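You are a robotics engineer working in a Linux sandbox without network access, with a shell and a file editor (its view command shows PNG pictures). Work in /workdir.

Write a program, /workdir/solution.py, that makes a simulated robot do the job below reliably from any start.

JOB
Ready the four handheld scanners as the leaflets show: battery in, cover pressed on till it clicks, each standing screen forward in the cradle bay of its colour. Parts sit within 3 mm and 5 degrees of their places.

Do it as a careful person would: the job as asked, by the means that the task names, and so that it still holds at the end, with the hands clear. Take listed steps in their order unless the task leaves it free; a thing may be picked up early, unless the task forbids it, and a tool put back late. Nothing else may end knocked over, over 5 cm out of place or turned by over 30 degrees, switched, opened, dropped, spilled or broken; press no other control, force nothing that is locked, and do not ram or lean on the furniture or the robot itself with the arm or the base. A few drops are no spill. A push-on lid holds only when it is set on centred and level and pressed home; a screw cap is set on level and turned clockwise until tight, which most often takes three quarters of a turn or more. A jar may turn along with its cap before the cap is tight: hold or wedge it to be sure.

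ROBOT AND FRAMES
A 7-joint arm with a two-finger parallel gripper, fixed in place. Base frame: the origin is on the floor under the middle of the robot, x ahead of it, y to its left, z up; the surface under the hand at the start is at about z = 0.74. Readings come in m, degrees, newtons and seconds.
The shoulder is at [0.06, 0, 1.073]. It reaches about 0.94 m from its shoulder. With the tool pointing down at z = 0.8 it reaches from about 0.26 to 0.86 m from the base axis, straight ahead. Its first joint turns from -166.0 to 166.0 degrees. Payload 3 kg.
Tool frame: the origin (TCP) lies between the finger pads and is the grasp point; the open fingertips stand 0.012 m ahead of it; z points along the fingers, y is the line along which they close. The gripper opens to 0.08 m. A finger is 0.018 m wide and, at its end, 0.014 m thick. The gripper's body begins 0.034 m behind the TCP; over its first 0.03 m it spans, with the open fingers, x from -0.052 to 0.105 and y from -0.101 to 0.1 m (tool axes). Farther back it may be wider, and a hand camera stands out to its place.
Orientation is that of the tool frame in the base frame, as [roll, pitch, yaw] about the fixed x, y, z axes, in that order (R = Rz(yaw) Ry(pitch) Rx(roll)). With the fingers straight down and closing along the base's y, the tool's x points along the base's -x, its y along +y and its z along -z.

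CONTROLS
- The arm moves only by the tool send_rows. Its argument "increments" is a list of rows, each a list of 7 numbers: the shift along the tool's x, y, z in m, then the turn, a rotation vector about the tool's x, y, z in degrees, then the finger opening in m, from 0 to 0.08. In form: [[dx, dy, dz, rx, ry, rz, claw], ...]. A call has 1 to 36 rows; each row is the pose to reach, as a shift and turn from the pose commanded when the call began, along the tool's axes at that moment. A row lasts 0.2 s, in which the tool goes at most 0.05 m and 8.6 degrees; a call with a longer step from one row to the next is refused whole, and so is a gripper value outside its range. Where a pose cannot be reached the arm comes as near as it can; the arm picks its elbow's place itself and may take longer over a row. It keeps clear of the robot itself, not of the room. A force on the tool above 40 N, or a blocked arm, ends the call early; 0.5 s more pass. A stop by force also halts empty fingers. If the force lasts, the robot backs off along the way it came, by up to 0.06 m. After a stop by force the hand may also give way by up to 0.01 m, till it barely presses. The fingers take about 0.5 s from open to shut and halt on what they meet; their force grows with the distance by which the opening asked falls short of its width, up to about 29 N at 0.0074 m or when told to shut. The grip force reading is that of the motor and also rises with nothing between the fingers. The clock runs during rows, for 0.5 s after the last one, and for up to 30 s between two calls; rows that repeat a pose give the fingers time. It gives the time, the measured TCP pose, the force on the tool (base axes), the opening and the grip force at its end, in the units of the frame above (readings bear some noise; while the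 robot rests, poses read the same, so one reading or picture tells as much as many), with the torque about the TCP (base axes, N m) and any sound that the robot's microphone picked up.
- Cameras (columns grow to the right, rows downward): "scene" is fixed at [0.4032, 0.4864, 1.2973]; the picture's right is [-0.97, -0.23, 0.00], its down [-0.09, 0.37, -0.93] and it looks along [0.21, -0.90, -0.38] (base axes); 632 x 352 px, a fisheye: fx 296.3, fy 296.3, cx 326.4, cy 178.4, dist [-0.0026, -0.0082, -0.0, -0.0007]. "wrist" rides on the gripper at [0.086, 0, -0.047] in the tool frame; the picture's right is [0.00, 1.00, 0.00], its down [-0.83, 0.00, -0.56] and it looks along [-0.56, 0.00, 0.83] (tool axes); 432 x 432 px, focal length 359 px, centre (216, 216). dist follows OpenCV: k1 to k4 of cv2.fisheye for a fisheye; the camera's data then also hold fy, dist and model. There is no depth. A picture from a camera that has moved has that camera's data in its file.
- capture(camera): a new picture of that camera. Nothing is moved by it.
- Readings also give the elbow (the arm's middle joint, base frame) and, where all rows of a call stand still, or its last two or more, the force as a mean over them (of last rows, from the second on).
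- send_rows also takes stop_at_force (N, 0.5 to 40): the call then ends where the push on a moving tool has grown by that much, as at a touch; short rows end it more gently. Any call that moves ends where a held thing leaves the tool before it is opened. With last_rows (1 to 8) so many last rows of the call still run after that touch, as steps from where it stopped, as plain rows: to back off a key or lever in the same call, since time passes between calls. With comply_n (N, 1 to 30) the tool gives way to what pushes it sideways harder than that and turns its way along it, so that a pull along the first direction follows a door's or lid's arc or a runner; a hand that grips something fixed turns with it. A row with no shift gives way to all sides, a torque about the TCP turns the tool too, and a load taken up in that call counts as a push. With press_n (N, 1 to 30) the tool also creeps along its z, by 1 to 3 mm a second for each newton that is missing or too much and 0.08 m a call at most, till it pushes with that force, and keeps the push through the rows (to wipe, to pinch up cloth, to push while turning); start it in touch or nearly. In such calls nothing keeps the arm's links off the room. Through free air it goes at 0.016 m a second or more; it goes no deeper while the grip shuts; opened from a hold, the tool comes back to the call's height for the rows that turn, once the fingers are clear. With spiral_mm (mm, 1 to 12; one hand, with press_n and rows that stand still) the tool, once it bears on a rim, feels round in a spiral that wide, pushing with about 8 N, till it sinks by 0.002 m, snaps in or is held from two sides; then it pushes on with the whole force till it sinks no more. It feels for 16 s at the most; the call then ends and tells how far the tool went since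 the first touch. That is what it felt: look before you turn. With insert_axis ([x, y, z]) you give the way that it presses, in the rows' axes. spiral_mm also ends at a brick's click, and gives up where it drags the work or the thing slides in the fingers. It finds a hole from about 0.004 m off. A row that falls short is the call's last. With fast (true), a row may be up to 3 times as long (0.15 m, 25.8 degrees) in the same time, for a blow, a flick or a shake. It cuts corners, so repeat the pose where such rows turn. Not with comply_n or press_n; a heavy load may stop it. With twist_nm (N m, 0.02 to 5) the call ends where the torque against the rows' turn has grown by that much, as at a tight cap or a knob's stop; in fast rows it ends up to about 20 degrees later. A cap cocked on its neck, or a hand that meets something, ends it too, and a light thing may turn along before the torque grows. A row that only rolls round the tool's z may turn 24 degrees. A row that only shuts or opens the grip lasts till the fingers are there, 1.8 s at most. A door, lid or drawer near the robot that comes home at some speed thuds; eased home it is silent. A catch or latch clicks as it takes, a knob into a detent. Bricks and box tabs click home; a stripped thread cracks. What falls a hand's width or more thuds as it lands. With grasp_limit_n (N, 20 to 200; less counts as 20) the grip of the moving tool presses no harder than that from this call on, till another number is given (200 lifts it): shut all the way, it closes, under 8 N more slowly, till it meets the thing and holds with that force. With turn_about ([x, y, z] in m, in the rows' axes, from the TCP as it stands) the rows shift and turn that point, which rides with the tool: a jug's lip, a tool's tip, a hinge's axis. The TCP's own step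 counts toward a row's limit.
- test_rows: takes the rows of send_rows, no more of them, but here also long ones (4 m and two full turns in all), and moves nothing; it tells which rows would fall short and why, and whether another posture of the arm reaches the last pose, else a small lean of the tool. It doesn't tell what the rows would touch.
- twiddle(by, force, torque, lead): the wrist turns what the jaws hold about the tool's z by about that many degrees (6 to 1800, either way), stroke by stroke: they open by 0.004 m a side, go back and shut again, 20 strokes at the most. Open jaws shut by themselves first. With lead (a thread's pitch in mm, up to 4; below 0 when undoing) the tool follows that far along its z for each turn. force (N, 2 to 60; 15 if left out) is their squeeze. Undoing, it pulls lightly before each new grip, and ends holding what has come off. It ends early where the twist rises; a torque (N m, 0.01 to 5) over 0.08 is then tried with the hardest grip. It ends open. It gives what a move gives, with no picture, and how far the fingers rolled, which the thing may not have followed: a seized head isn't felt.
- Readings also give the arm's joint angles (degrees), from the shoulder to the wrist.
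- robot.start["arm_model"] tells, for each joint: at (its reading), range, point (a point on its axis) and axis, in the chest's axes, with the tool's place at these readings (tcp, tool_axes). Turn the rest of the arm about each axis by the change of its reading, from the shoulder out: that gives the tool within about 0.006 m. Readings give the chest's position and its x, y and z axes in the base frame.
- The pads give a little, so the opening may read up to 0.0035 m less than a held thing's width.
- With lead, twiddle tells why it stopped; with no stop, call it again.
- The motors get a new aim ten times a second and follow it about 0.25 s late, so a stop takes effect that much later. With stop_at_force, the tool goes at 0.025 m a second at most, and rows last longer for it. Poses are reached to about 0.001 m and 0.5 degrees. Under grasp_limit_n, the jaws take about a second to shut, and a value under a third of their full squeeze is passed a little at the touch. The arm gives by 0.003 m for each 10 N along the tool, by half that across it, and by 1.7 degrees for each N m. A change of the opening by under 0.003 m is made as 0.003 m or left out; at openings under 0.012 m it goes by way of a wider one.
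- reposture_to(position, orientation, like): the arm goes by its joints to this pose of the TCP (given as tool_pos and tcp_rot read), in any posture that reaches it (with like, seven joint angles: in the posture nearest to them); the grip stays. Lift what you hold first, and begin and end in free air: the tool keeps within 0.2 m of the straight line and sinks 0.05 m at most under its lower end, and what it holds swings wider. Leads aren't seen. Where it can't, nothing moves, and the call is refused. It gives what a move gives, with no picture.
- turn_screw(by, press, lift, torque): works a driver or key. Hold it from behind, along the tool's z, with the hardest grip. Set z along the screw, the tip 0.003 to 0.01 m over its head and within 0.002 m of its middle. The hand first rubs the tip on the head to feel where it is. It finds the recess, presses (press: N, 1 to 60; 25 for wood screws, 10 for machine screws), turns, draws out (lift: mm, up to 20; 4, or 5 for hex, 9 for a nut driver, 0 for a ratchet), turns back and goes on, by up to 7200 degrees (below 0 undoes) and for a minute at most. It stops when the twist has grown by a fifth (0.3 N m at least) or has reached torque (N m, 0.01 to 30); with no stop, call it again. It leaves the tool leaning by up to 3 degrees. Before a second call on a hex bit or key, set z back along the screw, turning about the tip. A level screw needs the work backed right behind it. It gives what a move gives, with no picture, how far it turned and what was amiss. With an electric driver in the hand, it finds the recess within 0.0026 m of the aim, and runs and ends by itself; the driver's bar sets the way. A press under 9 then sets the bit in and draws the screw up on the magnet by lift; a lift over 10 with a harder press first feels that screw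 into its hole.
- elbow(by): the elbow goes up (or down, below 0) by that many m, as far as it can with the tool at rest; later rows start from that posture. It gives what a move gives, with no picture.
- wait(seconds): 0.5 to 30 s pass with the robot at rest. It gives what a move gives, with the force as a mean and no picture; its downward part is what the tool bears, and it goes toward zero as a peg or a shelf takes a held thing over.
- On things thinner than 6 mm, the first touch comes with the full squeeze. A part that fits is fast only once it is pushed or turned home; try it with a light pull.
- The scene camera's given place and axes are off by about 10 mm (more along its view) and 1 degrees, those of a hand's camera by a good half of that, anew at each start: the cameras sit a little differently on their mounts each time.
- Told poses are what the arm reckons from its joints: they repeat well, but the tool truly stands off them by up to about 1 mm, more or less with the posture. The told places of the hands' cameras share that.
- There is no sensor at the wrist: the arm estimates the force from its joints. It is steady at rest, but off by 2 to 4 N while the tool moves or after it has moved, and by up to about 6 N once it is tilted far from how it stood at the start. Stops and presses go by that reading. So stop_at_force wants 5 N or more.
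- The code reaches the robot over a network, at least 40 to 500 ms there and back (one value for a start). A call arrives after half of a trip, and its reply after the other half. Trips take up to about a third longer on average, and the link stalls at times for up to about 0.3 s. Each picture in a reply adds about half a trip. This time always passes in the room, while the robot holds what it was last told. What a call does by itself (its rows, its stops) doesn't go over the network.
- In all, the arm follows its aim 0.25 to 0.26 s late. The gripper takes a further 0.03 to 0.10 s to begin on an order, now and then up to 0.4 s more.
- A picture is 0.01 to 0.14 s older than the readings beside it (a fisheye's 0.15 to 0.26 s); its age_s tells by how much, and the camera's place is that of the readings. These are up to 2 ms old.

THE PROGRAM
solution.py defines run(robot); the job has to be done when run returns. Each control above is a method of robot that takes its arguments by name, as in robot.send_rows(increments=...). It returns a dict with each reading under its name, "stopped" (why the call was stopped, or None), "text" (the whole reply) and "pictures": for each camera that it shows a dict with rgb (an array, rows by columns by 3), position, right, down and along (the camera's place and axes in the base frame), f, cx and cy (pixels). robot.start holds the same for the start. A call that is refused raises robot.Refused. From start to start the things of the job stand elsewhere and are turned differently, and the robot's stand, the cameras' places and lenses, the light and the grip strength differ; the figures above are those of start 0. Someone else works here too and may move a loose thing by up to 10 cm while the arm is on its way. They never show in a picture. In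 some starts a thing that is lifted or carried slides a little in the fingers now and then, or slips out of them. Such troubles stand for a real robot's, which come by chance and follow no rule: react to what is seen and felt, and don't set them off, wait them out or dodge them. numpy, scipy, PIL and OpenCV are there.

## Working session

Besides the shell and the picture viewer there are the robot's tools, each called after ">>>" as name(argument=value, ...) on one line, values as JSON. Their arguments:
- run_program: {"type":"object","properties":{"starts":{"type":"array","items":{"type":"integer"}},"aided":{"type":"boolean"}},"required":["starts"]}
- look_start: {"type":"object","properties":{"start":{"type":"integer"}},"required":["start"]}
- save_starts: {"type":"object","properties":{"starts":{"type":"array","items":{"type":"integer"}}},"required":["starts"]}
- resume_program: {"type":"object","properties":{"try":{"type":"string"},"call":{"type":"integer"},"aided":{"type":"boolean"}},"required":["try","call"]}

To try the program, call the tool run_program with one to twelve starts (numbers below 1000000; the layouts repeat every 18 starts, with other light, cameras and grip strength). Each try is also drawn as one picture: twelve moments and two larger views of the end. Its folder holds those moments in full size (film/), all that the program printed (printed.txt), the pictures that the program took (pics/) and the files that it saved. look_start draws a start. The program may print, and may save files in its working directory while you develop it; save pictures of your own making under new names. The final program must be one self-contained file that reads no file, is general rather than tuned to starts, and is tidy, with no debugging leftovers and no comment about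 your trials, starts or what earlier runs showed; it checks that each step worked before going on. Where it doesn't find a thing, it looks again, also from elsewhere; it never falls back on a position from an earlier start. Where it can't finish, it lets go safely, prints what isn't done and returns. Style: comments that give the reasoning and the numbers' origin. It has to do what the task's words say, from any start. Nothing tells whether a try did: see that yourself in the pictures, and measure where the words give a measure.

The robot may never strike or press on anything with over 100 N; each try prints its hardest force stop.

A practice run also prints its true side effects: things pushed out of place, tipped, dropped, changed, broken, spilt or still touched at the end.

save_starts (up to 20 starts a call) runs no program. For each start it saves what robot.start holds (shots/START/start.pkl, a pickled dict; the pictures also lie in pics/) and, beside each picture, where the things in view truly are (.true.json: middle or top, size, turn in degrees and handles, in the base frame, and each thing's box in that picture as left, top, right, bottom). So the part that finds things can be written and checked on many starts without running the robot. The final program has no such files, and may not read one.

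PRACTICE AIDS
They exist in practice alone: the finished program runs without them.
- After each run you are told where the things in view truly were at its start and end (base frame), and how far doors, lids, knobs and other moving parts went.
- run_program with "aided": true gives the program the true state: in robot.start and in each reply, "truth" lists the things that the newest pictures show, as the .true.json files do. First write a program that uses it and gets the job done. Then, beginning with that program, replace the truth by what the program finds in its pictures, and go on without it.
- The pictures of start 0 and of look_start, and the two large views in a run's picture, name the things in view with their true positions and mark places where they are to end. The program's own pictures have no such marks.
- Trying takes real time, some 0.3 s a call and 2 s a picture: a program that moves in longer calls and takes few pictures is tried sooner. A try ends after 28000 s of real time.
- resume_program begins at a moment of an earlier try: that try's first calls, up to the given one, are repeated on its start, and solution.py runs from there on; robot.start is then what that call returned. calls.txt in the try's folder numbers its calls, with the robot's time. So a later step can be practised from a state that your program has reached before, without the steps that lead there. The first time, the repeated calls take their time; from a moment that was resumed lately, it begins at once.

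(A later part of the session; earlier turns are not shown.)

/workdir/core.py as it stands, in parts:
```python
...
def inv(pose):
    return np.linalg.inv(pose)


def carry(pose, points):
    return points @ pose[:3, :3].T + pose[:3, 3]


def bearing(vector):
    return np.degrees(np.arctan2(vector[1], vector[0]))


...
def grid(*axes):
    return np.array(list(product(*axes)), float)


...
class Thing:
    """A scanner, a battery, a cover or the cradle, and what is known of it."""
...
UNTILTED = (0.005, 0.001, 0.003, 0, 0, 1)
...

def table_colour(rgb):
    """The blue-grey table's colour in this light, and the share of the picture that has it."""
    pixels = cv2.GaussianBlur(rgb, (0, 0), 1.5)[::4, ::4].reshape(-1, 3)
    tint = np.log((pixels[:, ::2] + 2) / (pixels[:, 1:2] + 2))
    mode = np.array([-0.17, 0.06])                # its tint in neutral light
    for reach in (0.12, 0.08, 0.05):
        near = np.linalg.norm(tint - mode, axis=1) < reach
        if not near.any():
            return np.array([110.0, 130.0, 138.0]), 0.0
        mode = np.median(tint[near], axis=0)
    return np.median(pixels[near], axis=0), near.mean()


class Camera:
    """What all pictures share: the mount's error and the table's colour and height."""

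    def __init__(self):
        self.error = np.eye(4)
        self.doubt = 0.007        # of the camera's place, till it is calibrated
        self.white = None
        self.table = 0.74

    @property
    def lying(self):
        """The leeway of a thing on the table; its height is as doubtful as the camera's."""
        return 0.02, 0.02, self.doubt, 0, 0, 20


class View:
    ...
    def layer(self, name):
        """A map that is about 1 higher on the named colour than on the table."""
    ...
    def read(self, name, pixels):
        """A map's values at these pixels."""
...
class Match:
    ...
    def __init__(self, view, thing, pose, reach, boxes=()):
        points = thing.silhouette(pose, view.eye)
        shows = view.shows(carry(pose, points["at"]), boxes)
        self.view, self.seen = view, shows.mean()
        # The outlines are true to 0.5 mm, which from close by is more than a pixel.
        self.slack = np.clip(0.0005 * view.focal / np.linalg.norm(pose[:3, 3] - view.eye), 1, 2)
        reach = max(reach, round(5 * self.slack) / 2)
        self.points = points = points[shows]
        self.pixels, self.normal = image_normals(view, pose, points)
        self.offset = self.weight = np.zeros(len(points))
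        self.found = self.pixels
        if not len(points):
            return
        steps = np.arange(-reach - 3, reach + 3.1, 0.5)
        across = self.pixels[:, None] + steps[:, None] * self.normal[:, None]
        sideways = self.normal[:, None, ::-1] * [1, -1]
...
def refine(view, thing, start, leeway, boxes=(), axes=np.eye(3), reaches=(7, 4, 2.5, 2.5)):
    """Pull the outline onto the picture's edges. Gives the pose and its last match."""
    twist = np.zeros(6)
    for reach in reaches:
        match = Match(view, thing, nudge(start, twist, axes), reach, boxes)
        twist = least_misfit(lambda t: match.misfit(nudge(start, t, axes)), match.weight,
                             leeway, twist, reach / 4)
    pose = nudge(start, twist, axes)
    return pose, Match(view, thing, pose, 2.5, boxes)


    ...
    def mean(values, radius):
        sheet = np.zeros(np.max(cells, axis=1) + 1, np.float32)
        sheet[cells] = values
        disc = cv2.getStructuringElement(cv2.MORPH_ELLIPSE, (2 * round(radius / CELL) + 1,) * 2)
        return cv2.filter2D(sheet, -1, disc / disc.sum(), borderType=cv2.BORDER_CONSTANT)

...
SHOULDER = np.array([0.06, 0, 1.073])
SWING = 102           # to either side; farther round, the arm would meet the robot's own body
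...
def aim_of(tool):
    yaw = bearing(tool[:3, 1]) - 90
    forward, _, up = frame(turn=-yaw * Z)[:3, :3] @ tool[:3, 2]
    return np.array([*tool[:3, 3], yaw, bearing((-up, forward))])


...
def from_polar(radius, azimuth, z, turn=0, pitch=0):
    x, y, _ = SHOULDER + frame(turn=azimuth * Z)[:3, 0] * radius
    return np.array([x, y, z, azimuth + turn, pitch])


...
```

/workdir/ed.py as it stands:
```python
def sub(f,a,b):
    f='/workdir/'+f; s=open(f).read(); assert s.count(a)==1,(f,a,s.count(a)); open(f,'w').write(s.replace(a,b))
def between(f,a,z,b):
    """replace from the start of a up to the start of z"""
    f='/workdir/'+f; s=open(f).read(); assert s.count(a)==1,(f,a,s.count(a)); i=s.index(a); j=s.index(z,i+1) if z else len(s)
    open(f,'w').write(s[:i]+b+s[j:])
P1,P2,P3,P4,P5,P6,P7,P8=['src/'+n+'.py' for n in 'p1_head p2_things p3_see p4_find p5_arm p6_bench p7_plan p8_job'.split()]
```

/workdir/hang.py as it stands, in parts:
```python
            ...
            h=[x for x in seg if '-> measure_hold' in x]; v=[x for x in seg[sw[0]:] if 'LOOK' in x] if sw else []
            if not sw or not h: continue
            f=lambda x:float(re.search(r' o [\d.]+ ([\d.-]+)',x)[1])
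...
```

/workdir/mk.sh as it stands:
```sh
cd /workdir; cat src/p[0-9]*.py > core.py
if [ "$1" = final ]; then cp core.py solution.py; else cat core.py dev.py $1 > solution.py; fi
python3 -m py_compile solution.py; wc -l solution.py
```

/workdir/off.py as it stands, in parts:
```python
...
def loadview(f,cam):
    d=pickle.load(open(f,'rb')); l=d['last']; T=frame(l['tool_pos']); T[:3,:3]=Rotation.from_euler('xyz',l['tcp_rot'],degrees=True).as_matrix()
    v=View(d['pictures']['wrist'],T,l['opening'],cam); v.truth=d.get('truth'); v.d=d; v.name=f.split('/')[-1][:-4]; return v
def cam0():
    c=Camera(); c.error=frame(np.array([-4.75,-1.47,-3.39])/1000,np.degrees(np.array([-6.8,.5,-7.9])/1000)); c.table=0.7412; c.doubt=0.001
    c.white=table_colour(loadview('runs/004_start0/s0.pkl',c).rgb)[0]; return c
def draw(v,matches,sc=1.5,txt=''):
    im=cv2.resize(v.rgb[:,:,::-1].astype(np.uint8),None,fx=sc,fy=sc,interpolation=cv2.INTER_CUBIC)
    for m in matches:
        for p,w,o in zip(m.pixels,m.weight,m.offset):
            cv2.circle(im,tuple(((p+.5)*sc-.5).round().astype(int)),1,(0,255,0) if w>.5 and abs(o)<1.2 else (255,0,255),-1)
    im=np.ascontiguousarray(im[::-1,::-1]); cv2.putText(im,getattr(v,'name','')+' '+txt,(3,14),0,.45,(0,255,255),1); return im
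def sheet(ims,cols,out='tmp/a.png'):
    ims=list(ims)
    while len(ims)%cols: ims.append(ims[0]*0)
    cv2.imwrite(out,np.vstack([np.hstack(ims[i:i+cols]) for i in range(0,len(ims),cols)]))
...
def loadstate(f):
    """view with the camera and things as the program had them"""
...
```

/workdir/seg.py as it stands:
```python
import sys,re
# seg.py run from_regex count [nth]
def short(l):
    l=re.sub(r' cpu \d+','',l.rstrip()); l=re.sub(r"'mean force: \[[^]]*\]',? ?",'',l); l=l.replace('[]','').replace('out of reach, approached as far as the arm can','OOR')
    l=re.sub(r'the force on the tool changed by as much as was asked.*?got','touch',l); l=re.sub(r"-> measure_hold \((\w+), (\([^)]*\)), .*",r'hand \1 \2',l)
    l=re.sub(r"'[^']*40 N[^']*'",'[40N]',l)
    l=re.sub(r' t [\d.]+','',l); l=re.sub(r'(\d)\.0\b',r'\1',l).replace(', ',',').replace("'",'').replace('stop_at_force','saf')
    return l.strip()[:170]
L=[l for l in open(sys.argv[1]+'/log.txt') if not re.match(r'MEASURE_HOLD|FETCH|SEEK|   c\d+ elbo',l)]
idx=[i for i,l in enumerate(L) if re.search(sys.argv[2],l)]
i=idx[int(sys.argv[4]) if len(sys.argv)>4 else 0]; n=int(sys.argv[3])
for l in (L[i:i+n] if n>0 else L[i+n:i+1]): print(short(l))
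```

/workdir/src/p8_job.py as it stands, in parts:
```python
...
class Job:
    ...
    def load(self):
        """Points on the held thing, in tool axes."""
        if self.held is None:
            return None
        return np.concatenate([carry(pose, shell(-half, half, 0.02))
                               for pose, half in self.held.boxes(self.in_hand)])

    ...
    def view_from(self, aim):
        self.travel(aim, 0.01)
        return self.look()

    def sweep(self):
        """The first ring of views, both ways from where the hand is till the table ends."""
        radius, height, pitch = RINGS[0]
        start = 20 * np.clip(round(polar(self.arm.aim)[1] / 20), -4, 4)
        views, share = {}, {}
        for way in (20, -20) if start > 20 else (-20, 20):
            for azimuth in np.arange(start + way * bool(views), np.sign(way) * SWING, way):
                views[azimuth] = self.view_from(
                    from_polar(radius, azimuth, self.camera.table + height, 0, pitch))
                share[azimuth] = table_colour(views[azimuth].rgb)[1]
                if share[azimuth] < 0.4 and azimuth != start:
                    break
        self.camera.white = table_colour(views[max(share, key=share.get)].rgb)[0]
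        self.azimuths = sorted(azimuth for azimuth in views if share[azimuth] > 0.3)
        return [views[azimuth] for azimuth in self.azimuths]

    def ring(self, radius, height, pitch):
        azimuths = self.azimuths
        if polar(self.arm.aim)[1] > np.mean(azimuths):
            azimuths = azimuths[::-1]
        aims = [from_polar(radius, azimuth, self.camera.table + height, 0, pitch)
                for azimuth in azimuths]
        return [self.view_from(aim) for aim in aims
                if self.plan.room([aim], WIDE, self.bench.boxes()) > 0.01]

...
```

```bash
cd /workdir && cat runs/016_start8/log.txt | cut -c1-150; cat > tmp/t.py <<'EOF'
exec(open('/workdir/off.py').read())
ims=[]
for f in sorted(glob.glob('runs/016_start8/v*.pkl')):
    v=loadview(f,Camera()); ims.append(draw(v,[],0.8)); print(table_colour(v.rgb))
    px=cv2.GaussianBlur(v.rgb,(0,0),1.5)[::4,::4].reshape(-1,3); t=np.log((px[:,::2]+2)/(px[:,1:2]+2)); print(np.median(t,0),np.median(px,0))
sheet(ims,3)
EOF
python3 tmp/t.py; python3 seg.py runs/016_start14 "does not sit" -19;  python3 seg.py runs/016_start23 "does not sit" -19
```

```text
GET_BEARINGS cpu 0
   c1 send 6  t 1.8 [469.7, -0.2, 1039.6] F [-1.9, -0.5, 1.5] o 0.08 0.0 q [1, -22, -1, 146, 0, 55, 0] ['mean force: [-1.72, -0.53, 1.57]']
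  LOOK v001 c2
   c3 send 8  t 4.2 [445.3, -139.8, 1039.9] F [-1.1, 0.2, 0.0] o 0.08 0.1 q [-10, -22, -9, 147, -4, 55, 3] ['mean force: [-1.23, 0.18, 0.25]']
  LOOK v002 c4
   c5 send 12  t 7.3 [445.2, 140.4, 1039.9] F [-0.6, -0.9, 1.4] o 0.08 0.0 q [12, -22, 8, 146, 4, 55, -3] ['mean force: [-0.51, -0.95, 1.34]']
  LOOK v003 c6
!! SETBACK the cradle is not to be seen
END cpu 0
(array([48.27955 , 58.425423, 61.980724], dtype=float32), np.float64(0.11651234567901235))
[-0.2826801   0.11572516] [106.852905 142.30362  156.06668 ]
(array([47.606033, 58.42823 , 61.70027 ], dtype=float32), np.float64(0.08281893004115226))
[-0.28300184  0.11888207] [117.398926 157.74646  176.04947 ]
(array([103.121254, 121.11372 , 120.69713 ], dtype=float32), np.float64(0.09653635116598079))
[-0.2955001   0.12038821] [ 93.5979  124.83741 139.86009]
fit measure_scanner yellow scanner q 0.84 seen 0.58 d ([-0.5,0.1,0.2],[0,0,0]) (T,yellow ha,[-0.9,-0.4,1.3],105,0)
c63 send 6  [591.5,29.2,823.2] F [0.1,1.3,0] o 0.0372 32.6 q [2,22,1,131,-1,27,-10]
LOOK v026 c64
?? HELD battery truly off by [1.8,0.8,-2.9] tilt 0 vs 0
fit measure_hold battery q 0.80 seen 0.52 d ([0.3,-0.2,-0.1],[-0,0,0.2]) (T,blue batt,[2.3,-0.5,-3],103,0)
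hand True ([-2.8,-0.3,17.2],[180,-0,178.2])
fit measure_scanner yellow scanner q 0.87 seen 0.58 d ([0,0,0],[0,0,-0]) (T,yellow ha,[-1,-0.5,1.3],105,0)
c65 send 3  [591.2,29.3,798.9] F [-1.3,1,-0.5] o 0.0372 32.4 q [2,26,1,130,-1,24,-10]
c66 send 7 {saf: 7} [592.1,29.3,786.4] F [-0.5,0.8,-0.5] o 0.0372 33.6 q [2,28,0,130,-1,23,-9] ["stopped in row 7: touch"]
-> lower [0.4,0,5.4] [-0.08,0.1]
LOOK v027 c67
?? HELD battery truly off by [2,-0.2,-2.8] tilt 1 vs 0
fit measure_scanner yellow scanner q 0.82 seen 0.47 d ([0.1,0.1,-0.3],[0,0,-0]) (T,yellow ha,[-1.1,-0.6,1.1],105,0)
c68 send 2  [592.1,29.3,786.4] F [-0.6,0.9,0.5] o 0.0501 0.1 q [3,28,0,130,-1,23,-9]
c69 send 4  [592.1,28.8,866.7] F [-1.3,0.1,0] o 0.0501 0.1 q [2,16,1,131,0,32,-9]
CHECK_SEAT yellow scanner battery
LOOK v028 c70
fit measure_scanner yellow scanner q 0.90 seen 0.89 d ([-0,-0.3,0],[0,0,-0]) (T,yellow ha,[-1.1,-0.3,1.1],105,0)
fit check_seat battery q 0.93 seen 0.84 d ([2.3,0.1,2.7],[-0.2,-2.5,-0.4]) (T,blue batt,[-1.9,-0.9,0.3],104,8)
!! SETBACK the battery does not sit right on the yellow scanner
fit measure_scanner red scanner q 0.96 seen 0.34 d ([0.1,1.4,0.3],[0,0,0.1]) (T,red handh,[0.7,1.6,1.4],-52,0)
c57 send 6  [333.7,578.9,823.4] F [2.1,0.1,0.1] o 0.0372 31.7 q [72,36,-8,106,8,38,24]
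LOOK v021 c58
?? HELD battery truly off by [3.7,-0.6,-2.8] tilt 0 vs 0
fit measure_hold battery q 0.79 seen 0.52 d ([0.4,-0.4,-0.3],[-0,0,0.3]) (T,blue batt,[3.1,2.6,-3.1],126,0)
hand True ([-2.9,-0.1,17.5],[180,0,178.5])
fit measure_scanner red scanner q 0.99 seen 0.42 d ([-0.5,-0.2,0.2],[0,0,-0.1]) (T,red handh,[0.5,1.1,1.6],-52,0)
c59 send 3  [332.6,578.8,799.9] F [-0.4,1.4,0] o 0.0372 32 q [72,39,-8,106,8,36,24]
c60 send 8 {saf: 7} [333.6,579.2,786.5] F [0.7,1.7,1.3] o 0.0372 32.2 q [72,40,-7,105,8,35,24] ["stopped in row 8: touch"]
-> lower [0.6,0.5,4.9] [0.02,-0]
LOOK v022 c61
?? HELD battery truly off by [3.5,0.2,-3] tilt 0 vs 0
fit measure_scanner red scanner q 0.77 seen 0.43 d ([-0.2,-0.1,-0.1],[0,0,0.1]) (T,red handh,[0.3,0.9,1.4],-52,0)
c62 send 2  [333.5,579.2,786.5] F [0.5,1.7,1] o 0.05 0.1 q [72,40,-7,105,8,35,24]
c63 send 4  [333.3,579.5,866.5] F [1.8,1,0.1] o 0.05 0 q [72,31,-8,107,6,42,25]
CHECK_SEAT red scanner battery
LOOK v023 c64
fit measure_scanner red scanner q 0.84 seen 0.84 d ([-1.3,0.2,0.6],[0,0,0.1]) (T,red handh,[-0.8,0.3,2.1],-52,0)
fit check_seat battery q 0.69 seen 0.84 d ([-2.6,-0.4,2.7],[0.4,2,0.1]) (T,blue batt,[-1.7,-0.4,0.3],128,9)
!! SETBACK the battery does not sit right on the red scanner
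```

View /workdir/tmp/a.png

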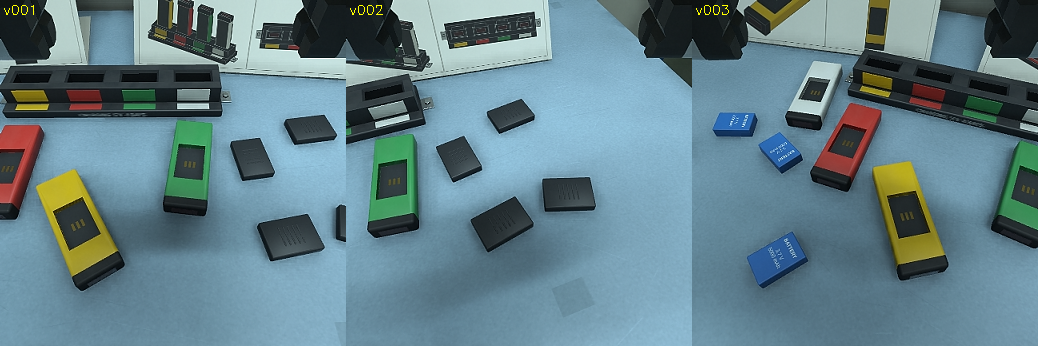

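```bash
cd /workdir && cat > held.py <<'EOF'
exec(open('/workdir/off.py').read())
import re
def held_views(pats):
    """(run, view, bench, kind, true in-hand centre, tilt, first?) for every hover look"""
    for pat in pats:
      for r in sorted(glob.glob(pat)):
        L=open(r+'/log.txt').read().split('\n'); first=False
        for i,l in enumerate(L):
            if l.startswith('LINE_UP'): first=True
            m=re.match(r'  LOOK (v\d+)',l)
            if m and any(x.startswith('    fit measure_hold') and 'scanner' not in x for x in L[i+1:i+4]) and 'send' not in ' '.join(L[i+1:i+3]):
                v,b=loadstate(r+'/'+m[1]+'.pkl'); kind=v.heldname
                c=[t for t in v.truth or [] if ('blue' if kind=='battery' else 'cover') in t['name']]
                if not c: continue
                t=min(c,key=lambda t:np.linalg.norm(v.tool[:3,3]-t['centre'])); p=carry(inv(v.tool),np.array(t['centre']))
                if np.linalg.norm(p)<0.04 and abs(aim_of(v.tool)[4])<2: yield r,v,b,kind,p,t['tilt'],first
                first=False
EOF
cat > tmp/t.py <<'EOF'
exec(open('/workdir/held.py').read())
D=list(held_views(['runs/015*','runs/016*'])); pickle.dump([(r,v.name,k,p,t,f) for r,v,b,k,p,t,f in D],open('tmp/held.pkl','wb'))
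for kind,z0 in (('battery',13),('cover',8)):
    A=np.array([[*p*1000,t] for r,v,b,k,p,t,f in D if k==kind and f]); print(kind,len(A),np.round(np.percentile(A,[2,16,50,84,98],axis=0).T,1).tolist())
    for r,v,b,k,p,t,f in D:
        if k==kind and (abs(p[0])>0.002 or abs(p[2]*1000-z0)>2.2 or t>2): print('  ',r[5:],v.name,np.round(p*1000,1),t,f)
ims=[]
for r,n in (('runs/016_start14','v026'),('runs/016_start23','v021')):
    v,b=loadstate(r+'/'+n+'.pkl'); T=Thing('battery'); p,m=refine(v,T,v.tool@v.in_hand,UNTILTED,(),v.tool[:3,:3]); ims.append(draw(v,[m],2.2)[:520,180:780])
sheet(ims,2)
EOF
python3 tmp/t.py
```

```text
battery 92 [[-1.1, -0.6, 0.2, 1.0, 1.8], [-0.7, -0.4, 0.1, 0.5, 0.9], [12.6, 13.4, 14.0, 14.7, 15.5], [0.0, 0.0, 0.0, 0.0, 9.0]]
   015_start2 v030 [-9.6 -0.1  9.3] 0 False
   015_start2 v032 [-1.3  0.  15.3] 0 True
   015_start7 v035 [ 0.9 -0.8 16.4] 4 True
   016_start23 v045 [ 1.4 -0.2 14.2] 9 True
   016_start23 v069 [ 2.1 -0.  13.3] 9 True
   016_start23 v093 [ 1.   0.1 13.3] 9 True
   016_start23 v118 [ 0.8  0.  14.3] 9 True
   016_start23 v142 [ 1.5 -0.2 13.3] 9 True
   016_start23 v153 [ 0.8 -0.7 17. ] 1 True
cover 74 [[-1.5, -1.0, -0.1, 0.6, 1.4], [-0.9, -0.3, -0.0, 0.5, 0.9], [7.7, 8.3, 8.9, 9.9, 10.8], [0.0, 0.0, 0.0, 0.0, 1.0]]
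   015_start2 v036 [-1.8 -0.  11. ] 0 True
   015_start2 v040 [-1.2 -0.  10.3] 0 True
   015_start7 v062 [ 0.3 -0.3 10.6] 0 True
   016_start13 v042 [-0.  -0.2 13.6] 1 True
   016_start13 v043 [ 0.2 -0.2 13.8] 1 False
   016_start23 v165 [ 0.2 -0.4 10.4] 0 True
```

View /workdir/tmp/a.png

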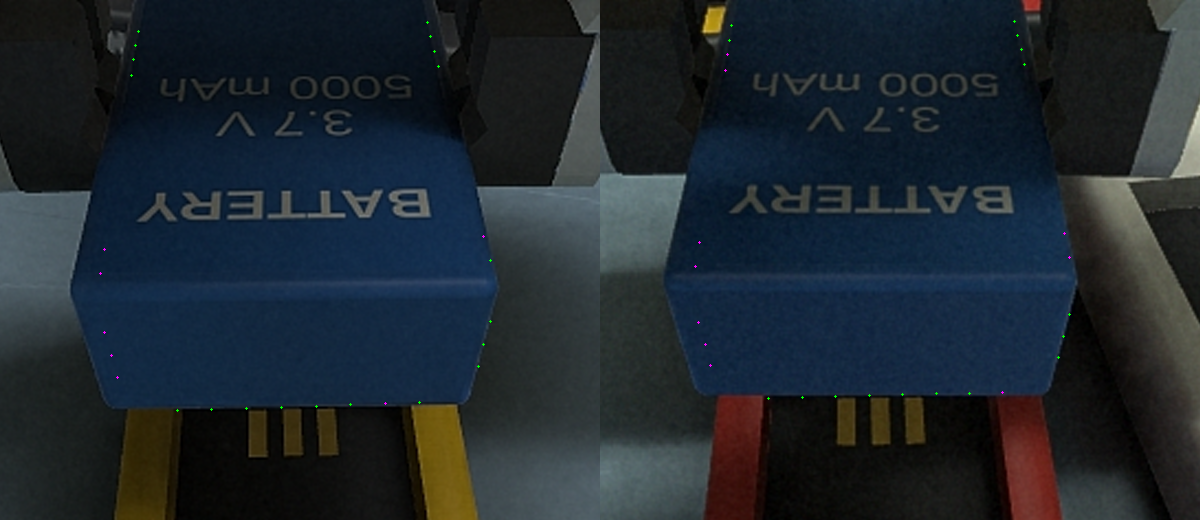

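```bash
cd /workdir && python3 seg.py runs/016_start15 "SETBACK the white" -12; python3 hang.py runs/016* | awk '{print $2,$4,"lean",$6,"short",$8,"p",$10,$12,$14,$15,$16}' | column -c 200; python3 seg.py runs/016_start16 "SETBACK the green" -14; grep -h "cannot be made out" -B3 runs/016_start1[024]/log.txt | grep "fit meas" | cut -c1-130; grep -n "left the tool" runs/016*/log.txt | cut -c1-110
```

```text
c182 send 3  [564.1,122.2,795.5] F [0.8,0,-0.6] o 0.0454 33.1 q [21,25,-6,133,7,23,6]
c183 send 7 {saf: 7} [564.4,122.1,781.6] F [1.1,0.5,0.6] o 0.0454 33.1 q [20,27,-6,132,8,21,5] ["stopped in row 7: touch"]
-> lower [0.5,-0.3,3.6] [-0.08,-0]
LOOK v054 c184
fit measure_scanner white scanner q 0.33 seen 0.14 d ([0,0.6,0],[0,0,-0]) (T,white han,[0.8,0.3,1.5],-87,0)
c185 send 7 {press_n: 16} [564.9,122.6,780.2] F [-2.1,-1.9,15.6] o 0.0454 31.9 q [20,27,-6,132,8,21,5] [heard: snap]
c186 send 1  [564,122.4,780.2] F [1.7,-0.6,-1] o 0.0454 33 q [20,27,-6,132,8,21,5]
c187 send 2  [564,122.4,780.2] F [1.7,0.4,-1.1] o 0.0576 0.2 q [20,27,-6,132,8,21,5]
c188 send 4  [563.8,122.3,860.6] F [0.9,0.5,-3] o 0.0576 0.1 q [22,16,-8,134,4,30,8]
CHECK_SEAT white scanner cover
LOOK v055 c189
fit measure_scanner white scanner q 0.31 seen 0.45 d ([0.1,2.3,-0.1],[0,0,-0.1]) (T,white han,[0.8,8.7,1.4],-87,0)
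!! SETBACK the white scanner is no longer where it was
c253 send 2  [534.3,232.5,882.1] F [1.2,1.7,-2.6] o 0.0558 43.7 q [12,32,16,102,-7,81,-174]
LOOK v067 c254
?? HELD green scanner truly off by [-15.4,0.1,-1.6] tilt 52 vs 63
fit measure_hold green scanner q 0.06 seen 0.83 d ([-1,-0.8,4.6],[0,0.9,-0.1]) (T,green han,[6.9,2.5,-8.7],-64,52)
hand True ([1.1,-0.8,57],[-179.4,85.9,0.6])
c255 send 6  [533.9,232.5,894.5] F [2.6,1.7,-1.4] o 0.0558 43 q [14,38,14,90,-6,97,-175]
c256 send 2  [534,232.4,894.4] F [2.6,1.7,-1.6] o 0.0558 43.9 q [14,38,14,90,-6,97,-175]
c257 send 2  [534,232.4,894.4] F [2.6,1.7,-1.6] o 0.0558 43.1 q [14,38,14,90,-6,97,-175]
c258 send 2  [534,232.4,894.4] F [2.6,1.6,-1.6] o 0.0558 43.4 q [14,38,14,90,-6,97,-175]
LOOK v068 c259
?? HELD green scanner truly off by [-14.9,-0.1,-2] tilt 41 vs 52
fit measure_hold green scanner q 0.07 seen 0.84 d ([-1.1,-0.9,4.4],[-0.1,1,-0.1]) (T,green han,[4.9,1.2,-10.1],-64,41)
hand True ([0.9,-0.6,57.4],[178.8,85.8,-1.2])
c260 send 12  [533.7,232.1,906.5] F [0.7,0.8,-3.8] o 0.0558 43.6 q [9,11,17,132,-6,38,-175]
!! SETBACK the green scanner hangs at the wrong angle for its bay
    fit measure_hold cover q 0.31 seen 0.29 d ([-0.2, 0.4, 0.0], [-0.0, 0.0, 0.1]) ('T', 'black bat', [0.7, 0.6, 0.4], -100.0, 0)
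    fit measure_hold cover q 0.24 seen 0.29 d ([-0.3, -0.8, 0.3], [0.0, 0.0, 0.3]) ('T', 'black bat', [-0.3, 1.0, 0.3], -88.0, 0)
    fit measure_hold cover q 0.26 seen 0.29 d ([0.0, -0.8, 0.3], [-0.0, -0.0, 0.5]) ('T', 'black bat', [0.1, 1.2, 0.1], -87.0, 0)
    fit measure_hold cover q 0.38 seen 0.30 d ([0.5, -0.4, 0.2], [-0.0, 0.0, 0.7]) ('T', 'black bat', [-0.3, 0.6, 0.0], -87.0, 0)
    fit measure_hold cover q 0.33 seen 0.29 d ([-0.4, -0.3, 0.7], [-0.0, 0.0, 0.0]) ('T', 'black bat', [-0.9, 0.9, 1.0], 72.0, 0)
    fit measure_hold battery q 0.38 seen 0.42 d ([-0.4, 0.1, -0.3], [0.0, -0.0, 0.3]) ('T', 'blue batt', [-1.3, -0.4, 0.8], 105.0,bash: column: command not found
Traceback (most recent call last):
  File "/workdir/hang.py", line 19, in <module>
    rows.append((f(seg[sw[0]]),f(seg[sw[0]-1]),f(seg[sw[0]+1]),aim_of(R)[4],aim_of(R)[4]-p,p,o[0],o[2],r[5:],l.split()[1],len([x for x in seg if x.startswith('LEAN')])))
                                               ~^^^^^^^^^^^^^^
  File "/workdir/hang.py", line 15, in <lambda>
    f=lambda x:float(re.search(r' o [\d.]+ ([\d.-]+)',x)[1])
                     ~~~~~~~~~~~~~~~~~~~~~~~~~~~~~~~~~~~^^^
TypeError: 'NoneType' object is not subscriptable
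```

```bash
cd /workdir && sed -i 's/            if not sw or not h: continue/            if not sw or not h or not v or " o " not in seg[sw[0]+1] or " o " not in seg[sw[0]-1]: continue/' hang.py && python3 hang.py runs/016* | awk '{printf "%s full %s lean %s short %s p %s al %s ac %s %s %s%s", $2,$4,$6,$8,$10,$12,$14,substr($15,10),substr($16,1,1), (NR%2?"  |  ":"\n")}'; echo; python3 seg.py runs/016_start16 "SETBACK the white scanner hangs" 32 | cut -c1-150
```

```text
4.2/5.5 full 41 lean 32 short 17 p 15 al 66 ac 13 10 r  |  4.2/5.5 full 42 lean 32 short 18 p 15 al 66 ac 13 10 w
4.3/5.4 full 41 lean 32 short 18 p 14 al 65 ac 13 10 y  |  4.5/5.4 full 23 lean 32 short 17 p 15 al 66 ac 13 13 r
4.9/5.4 full 42 lean 32 short 19 p 13 al 66 ac 14 10 g  |  5.5/5.4 full 43 lean 34 short 18 p 16 al 63 ac 13 16 r
5.5/5.6 full 27 lean 32 short 19 p 12 al 64 ac 12 11 w  |  5.5/5.7 full 44 lean 37 short 20 p 17 al 63 ac 12 16 y
5.6/6.0 full 27 lean 32 short 21 p 11 al 62 ac 11 11 y  |  5.7/5.8 full 27 lean 32 short 21 p 11 al 62 ac 10 11 g
6.0/6.7 full 33 lean 32 short 28 p 4 al 60 ac 8 14 g  |  6.3/6.2 full 32 lean 43 short 27 p 16 al 60 ac 11 23 y
6.3/6.5 full 24 lean 32 short 28 p 4 al 61 ac 9 13 y  |  6.3/6.7 full 32 lean 34 short 24 p 10 al 60 ac 9 23 w
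6.5/6.7 full 32 lean 32 short 29 p 3 al 59 ac 8 15 g  |  6.5/7.4 full 36 lean 32 short 29 p 3 al 58 ac 10 12 y
6.6/6.8 full 33 lean 32 short 28 p 4 al 60 ac 8 14 r  |  6.7/7.0 full 37 lean 32 short 28 p 4 al 58 ac 11 12 r
6.8/6.8 full 33 lean 32 short 31 p 0 al 59 ac 7 14 w  |  6.8/7.4 full 37 lean 32 short 29 p 3 al 59 ac 11 12 w
6.9/6.3 full 32 lean 32 short 28 p 4 al 59 ac 8 15 y  |  7.0/6.7 full 32 lean 32 short 30 p 2 al 59 ac 10 15 r
7.1/7.8 full 40 lean 32 short 27 p 5 al 59 ac 8 9 y  |  7.2/7.0 full 23 lean 33 short 31 p 2 al 60 ac 6 13 w
7.2/7.6 full 37 lean 32 short 27 p 5 al 59 ac 11 12 g  |  7.7/7.3 full 24 lean 32 short 34 p -1 al 60 ac 8 13 g
7.8/7.5 full 39 lean 43 short 45 p -2 al 59 ac 6 20 y  |  7.8/8.2 full 41 lean 32 short 36 p -4 al 57 ac 7 17 g
7.8/8.4 full 39 lean 34 short 41 p -7 al 59 ac 7 20 w  |  7.9/12.3 full 40 lean 32 short 34 p -2 al 58 ac 8 9 w
8.1/7.8 full 39 lean 34 short 36 p -2 al 58 ac 6 20 g  |  8.1/8.0 full 39 lean 32 short 35 p -3 al 58 ac 9 9 r
8.1/8.1 full 27 lean 32 short 39 p -7 al 59 ac 8 11 r  |  8.2/8.6 full 41 lean 32 short 34 p -2 al 57 ac 8 17 r
8.3/7.5 full 40 lean 32 short 32 p -0 al 56 ac 6 9 g  |  8.3/8.1 full 41 lean 32 short 31 p 1 al 57 ac 8 17 w
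8.4/8.2 full 40 lean 37 short 36 p 1 al 60 ac 7 20 r  |  8.5/8.1 full 39 lean 34 short 48 p -14 al 57 ac 6 20 g
8.5/9.1 full 41 lean 32 short 28 p 3 al 58 ac 7 17 y  |  8.6/9.5 full 32 lean 34 short 48 p -14 al 56 ac 4 23 g
8.8/9.2 full 43 lean 37 short 34 p 2 al 60 ac 7 16 w  |  9.1/9.2 full 44 lean 34 short 38 p -4 al 57 ac 5 16 g
44.2/44.1 full 44 lean 7 short -0 p 7 al 54 ac 1 16 g  |  
!! SETBACK the white scanner hangs at the wrong angle for its bay
RECOVER
c305 send 2  [444.7,482.9,906.2] F [1.1,0.8,-4] o 0.0558 43.5 q [66,24,-15,114,8,41,4]
-> seek
DOCK white scanner
RAISE_UP white scanner
REACH_FOR white scanner
SET_DOWN
c306 send 8  [412.1,419.1,934] F [1.2,0.4,-2.4] o 0.0558 42.6 q [67,10,-17,128,5,40,-4]
LOOK v079 c307
c308 send 4  [412,419.2,934] F [1.2,0.3,-2.4] o 0.0558 43.3 q [67,10,-17,128,5,40,-4]
c309 send 13 {saf: 7} [412.3,419,875.4] F [0.6,0.4,-2.4] o 0.0558 43.8 q [66,17,-15,130,8,32,-6]
-> lower [0.2,-0.2,-0.3] [0.11,0.23]
c310 send 2  [412.4,419.1,875.7] F [0.7,0.6,0.5] o 0.0679 0 q [66,17,-15,130,8,32,-6]
c311 send 4  [410.1,416.5,955.3] F [1.2,1.1,-1.4] o 0.0679 0.1 q [66,7,-16,129,3,42,-2]
LOOK v080 c312
fit contradicted white scanner q 0.04 seen 1.00 d ([0,-0,0.6],[0.2,0,0]) (T,white han,[-71,-84,51],140,180)
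c313 send 5  [399,402.6,947.2] F [0.5,0.3,-1.3] o 0.08 0.2 q [66,3,-16,138,2,29,-2]
LOOK v081 c314
!! SETBACK the white scanner is no longer where it was
RECOVER
c315 send 2  [399,402.7,947.2] F [0.5,0.3,-1.3] o 0.08 0.1 q [66,3,-16,138,2,29,-2]
c316 send 7  [372.7,371.4,991.9] F [1.1,2.4,-0.1] o 0.08 0.1 q [66,1,-16,127,1,63,0]
LOOK v082 c317
-> seek
DOCK white scanner
SHIFT white scanner
REACH_FOR white scanner
c318 send 10  [484.4,507.1,837.5] F [1.2,0.2,-0.8] o 0.08 0 q [62,38,-14,101,13,42,-8]
LOOK v083 c319
fit contradicted white scanner q 0.36 seen 1.00 d ([1.3,-0.5,2.8],[0,0,0]) (T,blue batt,[5.1,8.2,5],-40,180)
!! SETBACK the white scanner is no longer where it was
```

```bash
cd /workdir && ls shots | wc -l; cat > tmp/t.py <<'EOF'
exec(open('/workdir/off.py').read())
def tc(rgbs):
    px=np.concatenate([cv2.GaussianBlur(r.astype(np.float32),(0,0),1.5)[::4,::4].reshape(-1,3) for r in rgbs]); t=np.log((px[:,::2]+2)/(px[:,1:2]+2))
    h,ea,eb=np.histogram2d(*t.T,bins=80,range=((-.6,.2),(-.3,.5))); h=cv2.GaussianBlur(h,(0,0),1.5); i,j=np.unravel_index(h.argmax(),h.shape)
    m=np.array([ea[i],eb[j]])+.005; near=np.linalg.norm(t-m,axis=1)<.05
    return m,near.mean(),np.median(px[near],0)
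for s in sorted(glob.glob('shots/*'),key=lambda s:int(s.split('/')[1])):
    d=pickle.load(open(s+'/start.pkl','rb')); m,sh,c=tc([d['pictures']['wrist']['rgb']]); print(s[6:],'az %.0f'%bearing(np.array(d['tool_pos'])-SHOULDER),np.round(m,2),'%.2f'%sh,int(c[1]),end=' | ')
print()
for r in sorted(glob.glob('runs/009*')+glob.glob('runs/016*')):
    fs=sorted(glob.glob(r+'/v00[1-4].pkl')) or sorted(glob.glob(r+'/*.pkl'))[:1]
    try: m,sh,c=tc([pickle.load(open(fs[0],'rb'))['pictures']['wrist']['rgb']]); print(r[14:],np.round(m,2),'%.2f'%sh,int(c[1]),end=' | ')
    except Exception as e: pass
EOF
python3 tmp/t.py
```

```text
18
0 az 3 [-0.13  0.  ] 0.60 119 | 1 az 33 [-0.21  0.05] 0.66 111 | 2 az 100 [-0.16  0.04] 0.60 107 | 3 az -15 [-0.15  0.04] 0.69 130 | 4 az 42 [-0.24  0.1 ] 0.71 139 | 5 az 98 [-0.16  0.05] 0.59 162 | 6 az -38 [-0.2   0.14] 0.79 145 | 7 az 45 [-0.14  0.06] 0.67 145 | 8 az 2 [-0.3   0.12] 0.70 132 | 9 az 35 [-0.19  0.06] 0.65 132 | 10 az 53 [-0.16  0.06] 0.85 137 | 11 az 27 [-0.22  0.11] 0.64 107 | 12 az 32 [-0.15  0.  ] 0.69 101 | 13 az 40 [-0.22  0.11] 0.73 102 | 14 az -4 [-0.16  0.08] 0.63 106 | 15 az 46 [-0.14  0.04] 0.69 104 | 16 az 93 [-0.12  0.05] 0.59 187 | 17 az 47 [-0.18  0.06] 0.73 110 | 
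27 [-0.1   0.05] 0.75 163 | 28 [-0.1   0.04] 0.73 112 | 29 [-0.14  0.02] 0.79 115 | 30 [-0.15  0.03] 0.75 128 | 31 [-0.21  0.06] 0.80 160 | 32 [-0.18  0.08] 0.73 145 | 33 [-0.13  0.02] 0.75 137 | 34 [-0.05 -0.18] 0.37 87 | 35 [-0.21  0.11] 0.76 165 | 10 [-0.16  0.06] 0.55 133 | 11 [-0.24  0.11] 0.62 93 | 12 [-0.15  0.  ] 0.83 107 | 13 [-0.22  0.11] 0.75 107 | 14 [-0.16  0.08] 0.59 119 | 15 [-0.14  0.04] 0.78 96 | 16 [-0.12  0.06] 0.76 153 | 17 [-0.18  0.06] 0.71 101 | 20 [-0.16  0.06] 0.78 144 | 23 [-0.16  0.02] 0.69 151 | 8 [-0.3   0.12] 0.61 151 | 9 [-0.2   0.06] 0.77 131 | 
```

```bash
cd /workdir && cat > tmp/e.py <<'EOF'
import sys; sys.path.insert(0,'/workdir')
from ed import *
between(P3,"def table_colour(","class Camera:",'''def table_colour(pictures):
    """The table's colour in this light: it is the commonest of the bluish greys."""
    pixels = np.concatenate([cv2.GaussianBlur(np.float32(rgb), (0, 0), 1.5)[::8, ::8].reshape(-1, 3)
                             for rgb in pictures])
    tint = np.log((pixels[:, ::2] + 2) / (pixels[:, 1:2] + 2))
    # In neutral light its tint is (-0.17, 0.06); a camera's cast shifts that by up to 0.2.
    near = (np.hypot(*(tint - mode).T) < 0.05
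            for mode in grid(np.arange(-0.41, 0.04, 0.02), np.arange(-0.12, 0.27, 0.02)))
    return np.median(pixels[max(near, key=np.sum)], axis=0)


''')
sub(P3,"        reach = max(reach, round(5 * self.slack) / 2)\n","        self.reach = reach = round(2 * reach * self.slack) / 2\n")
sub(P3,"leeway, twist, reach / 4)","leeway, twist, match.reach / 4)")
between(P8,"        views, share = {}, {}","    def ring(",'''        first = self.arm.robot.start["pictures"]["wrist"]["rgb"]
        self.camera.white, views = table_colour([first]), {}
        for way in (20, -20) if start > 20 else (-20, 20):
            for azimuth in np.arange(start + way * bool(views), np.sign(way) * SWING, way):
                view = self.view_from(from_polar(radius, azimuth, self.camera.table + height, 0, pitch))
                share = view.layer("table").mean()
                if share > 0.3 or azimuth == start:
                    views[azimuth] = view
                if share < 0.4 and azimuth != start:
                    break
        self.azimuths = sorted(views)
        return list(views.values())

''')
sub('off.py',"table_colour(loadview('runs/004_start0/s0.pkl',c).rgb)[0]","table_colour([loadview('runs/004_start0/s0.pkl',c).rgb])")
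EOF
python3 tmp/e.py && sh mk.sh && cat > tmp/t.py <<'EOF'
exec(open('/workdir/held.py').read())
H=pickle.load(open('tmp/held.pkl','rb'))
res={}
for r,name,kind,p,tilt,first in H:
    if not first or tilt>5: continue
    v,b=loadstate(r+'/'+name+'.pkl'); T=Thing(kind); ax=v.tool[:3,:3]
    for key,lee,re_ in (('old',(0.005,0.001,0.003,0,0,1),(7,4,2.5,2.5)),('noyaw',(0.005,0.001,0.003,0,0,0),(7,4,2.5,2.5)),('z.5',(0.005,0.001,0.0005,0,0,0),(7,4,2.5,2.5)),('z.2',(0.005,0.001,0.0002,0,0,0),(7,4,2.5,2.5)),('z0',(0.005,0.001,0,0,0,0),(7,4,2.5,2.5))):
        q,m=refine(v,T,v.tool@v.in_hand,lee,(),ax,re_); e=((inv(v.tool)@q)[:3,3]-p)*1000
        res.setdefault((kind,key),[]).append([*e,m.quality])
for k,A in res.items():
    A=np.array(A); print(k,len(A),'mean',np.round(A.mean(0),2),'sd',np.round(A.std(0),2),'x worst',np.round(np.sort(np.abs(A[:,0]))[-5:],1),'q low',np.round(np.sort(A[:,3])[:6],2))
EOF
python3 tmp/t.py
```

```text
1702 solution.py
('battery', 'old') 87 mean [ 0.37  0.06 -0.5   0.79] sd [0.76 0.92 0.91 0.15] x worst [1.4 1.6 1.6 1.6 3.5] q low [0.52 0.55 0.58 0.59 0.6  0.6 ]
('battery', 'noyaw') 87 mean [ 0.38  0.11 -0.54  0.69] sd [0.76 0.81 0.93 0.17] x worst [1.3 1.5 1.6 1.7 3.6] q low [0.35 0.38 0.39 0.41 0.41 0.41]
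('battery', 'z.5') 87 mean [ 0.52  0.13 -0.73  0.68] sd [0.71 0.83 0.65 0.17] x worst [1.4 1.5 1.6 1.8 3.5] q low [0.37 0.38 0.39 0.41 0.41 0.41]
('battery', 'z.2') 87 mean [ 0.66  0.13 -0.91  0.68] sd [0.77 0.84 0.72 0.18] x worst [1.8 1.9 2.1 2.2 3.4] q low [0.33 0.36 0.39 0.41 0.41 0.41]
('battery', 'z0') 87 mean [ 0.74  0.13 -1.02  0.67] sd [0.79 0.85 0.76 0.18] x worst [1.9 2.  2.2 2.3 3.2] q low [0.35 0.36 0.39 0.41 0.41 0.41]
('cover', 'old') 74 mean [ 0.54  0.12 -0.99  0.75] sd [0.64 0.73 0.67 0.2 ] x worst [1.3 1.4 1.6 1.6 2.5] q low [0.24 0.27 0.33 0.39 0.41 0.44]
('cover', 'noyaw') 74 mean [ 0.54  0.08 -1.    0.76] sd [0.62 0.73 0.66 0.21] x worst [1.3 1.4 1.6 1.6 2.2] q low [0.24 0.25 0.26 0.33 0.41 0.44]
('cover', 'z.5') 74 mean [ 0.55  0.1  -1.02  0.75] sd [0.71 0.75 0.75 0.21] x worst [1.4 1.4 1.6 1.6 4. ] q low [0.25 0.26 0.26 0.33 0.41 0.44]
('cover', 'z.2') 74 mean [ 0.52  0.09 -1.04  0.73] sd [0.64 0.73 0.88 0.22] x worst [1.5 1.6 1.6 1.6 1.6] q low [0.07 0.25 0.25 0.26 0.33 0.42]
('cover', 'z0') 74 mean [ 0.54  0.09 -1.06  0.72] sd [0.69 0.73 0.95 0.23] x worst [1.5 1.6 1.8 1.8 2. ] q low [0.06 0.25 0.26 0.31 0.33 0.37]
```

```bash
cd /workdir && cat > tmp/t.py <<'EOF'
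exec(open('/workdir/held.py').read())
H=pickle.load(open('tmp/held.pkl','rb')); out=[]
for r,name,kind,p,tilt,first in H:
    if not first or tilt>5: continue
    v,b=loadstate(r+'/'+name+'.pkl'); T=Thing(kind); ax=v.tool[:3,:3]
    q,m=refine(v,T,v.tool@v.in_hand,(0.005,0.001,0.001,0,0,0),(),ax); e=((inv(v.tool)@q)[:3,3]-p)*1000
    im=cv2.resize(np.clip(v.rgb[:,:,::-1]*1.7,0,255).astype(np.uint8),None,fx=1.5,fy=1.5,interpolation=cv2.INTER_CUBIC)
    for a,f,w in zip(m.pixels,m.found,m.weight):
        cv2.circle(im,tuple(((a+.5)*1.5-.5).round().astype(int)),2,(0,255,0) if w>.5 else (255,0,255),-1)
        if w>.1: cv2.circle(im,tuple(((f+.5)*1.5-.5).round().astype(int)),1,(0,0,255),-1)
    im=np.ascontiguousarray(im[::-1,::-1][:330,130:510]); cv2.putText(im,'%s %s q%.2f %s'%(r[-7:],name,m.quality,np.round(e,1)),(3,320),0,.45,(0,255,255),1)
    out.append((kind,m.quality,abs(e[0]),r,im))
def pick(kind,key,n):
    seen=set(); res=[]
    for o in sorted([o for o in out if o[0]==kind],key=key):
        if o[3] not in seen: seen.add(o[3]); res.append(o[4])
    return res[:n]
sheet(pick('battery',lambda o:o[1],4)+pick('battery',lambda o:-o[2],1)+pick('cover',lambda o:o[1],3),4)
EOF
python3 tmp/t.py
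```

```text
(no output)
```

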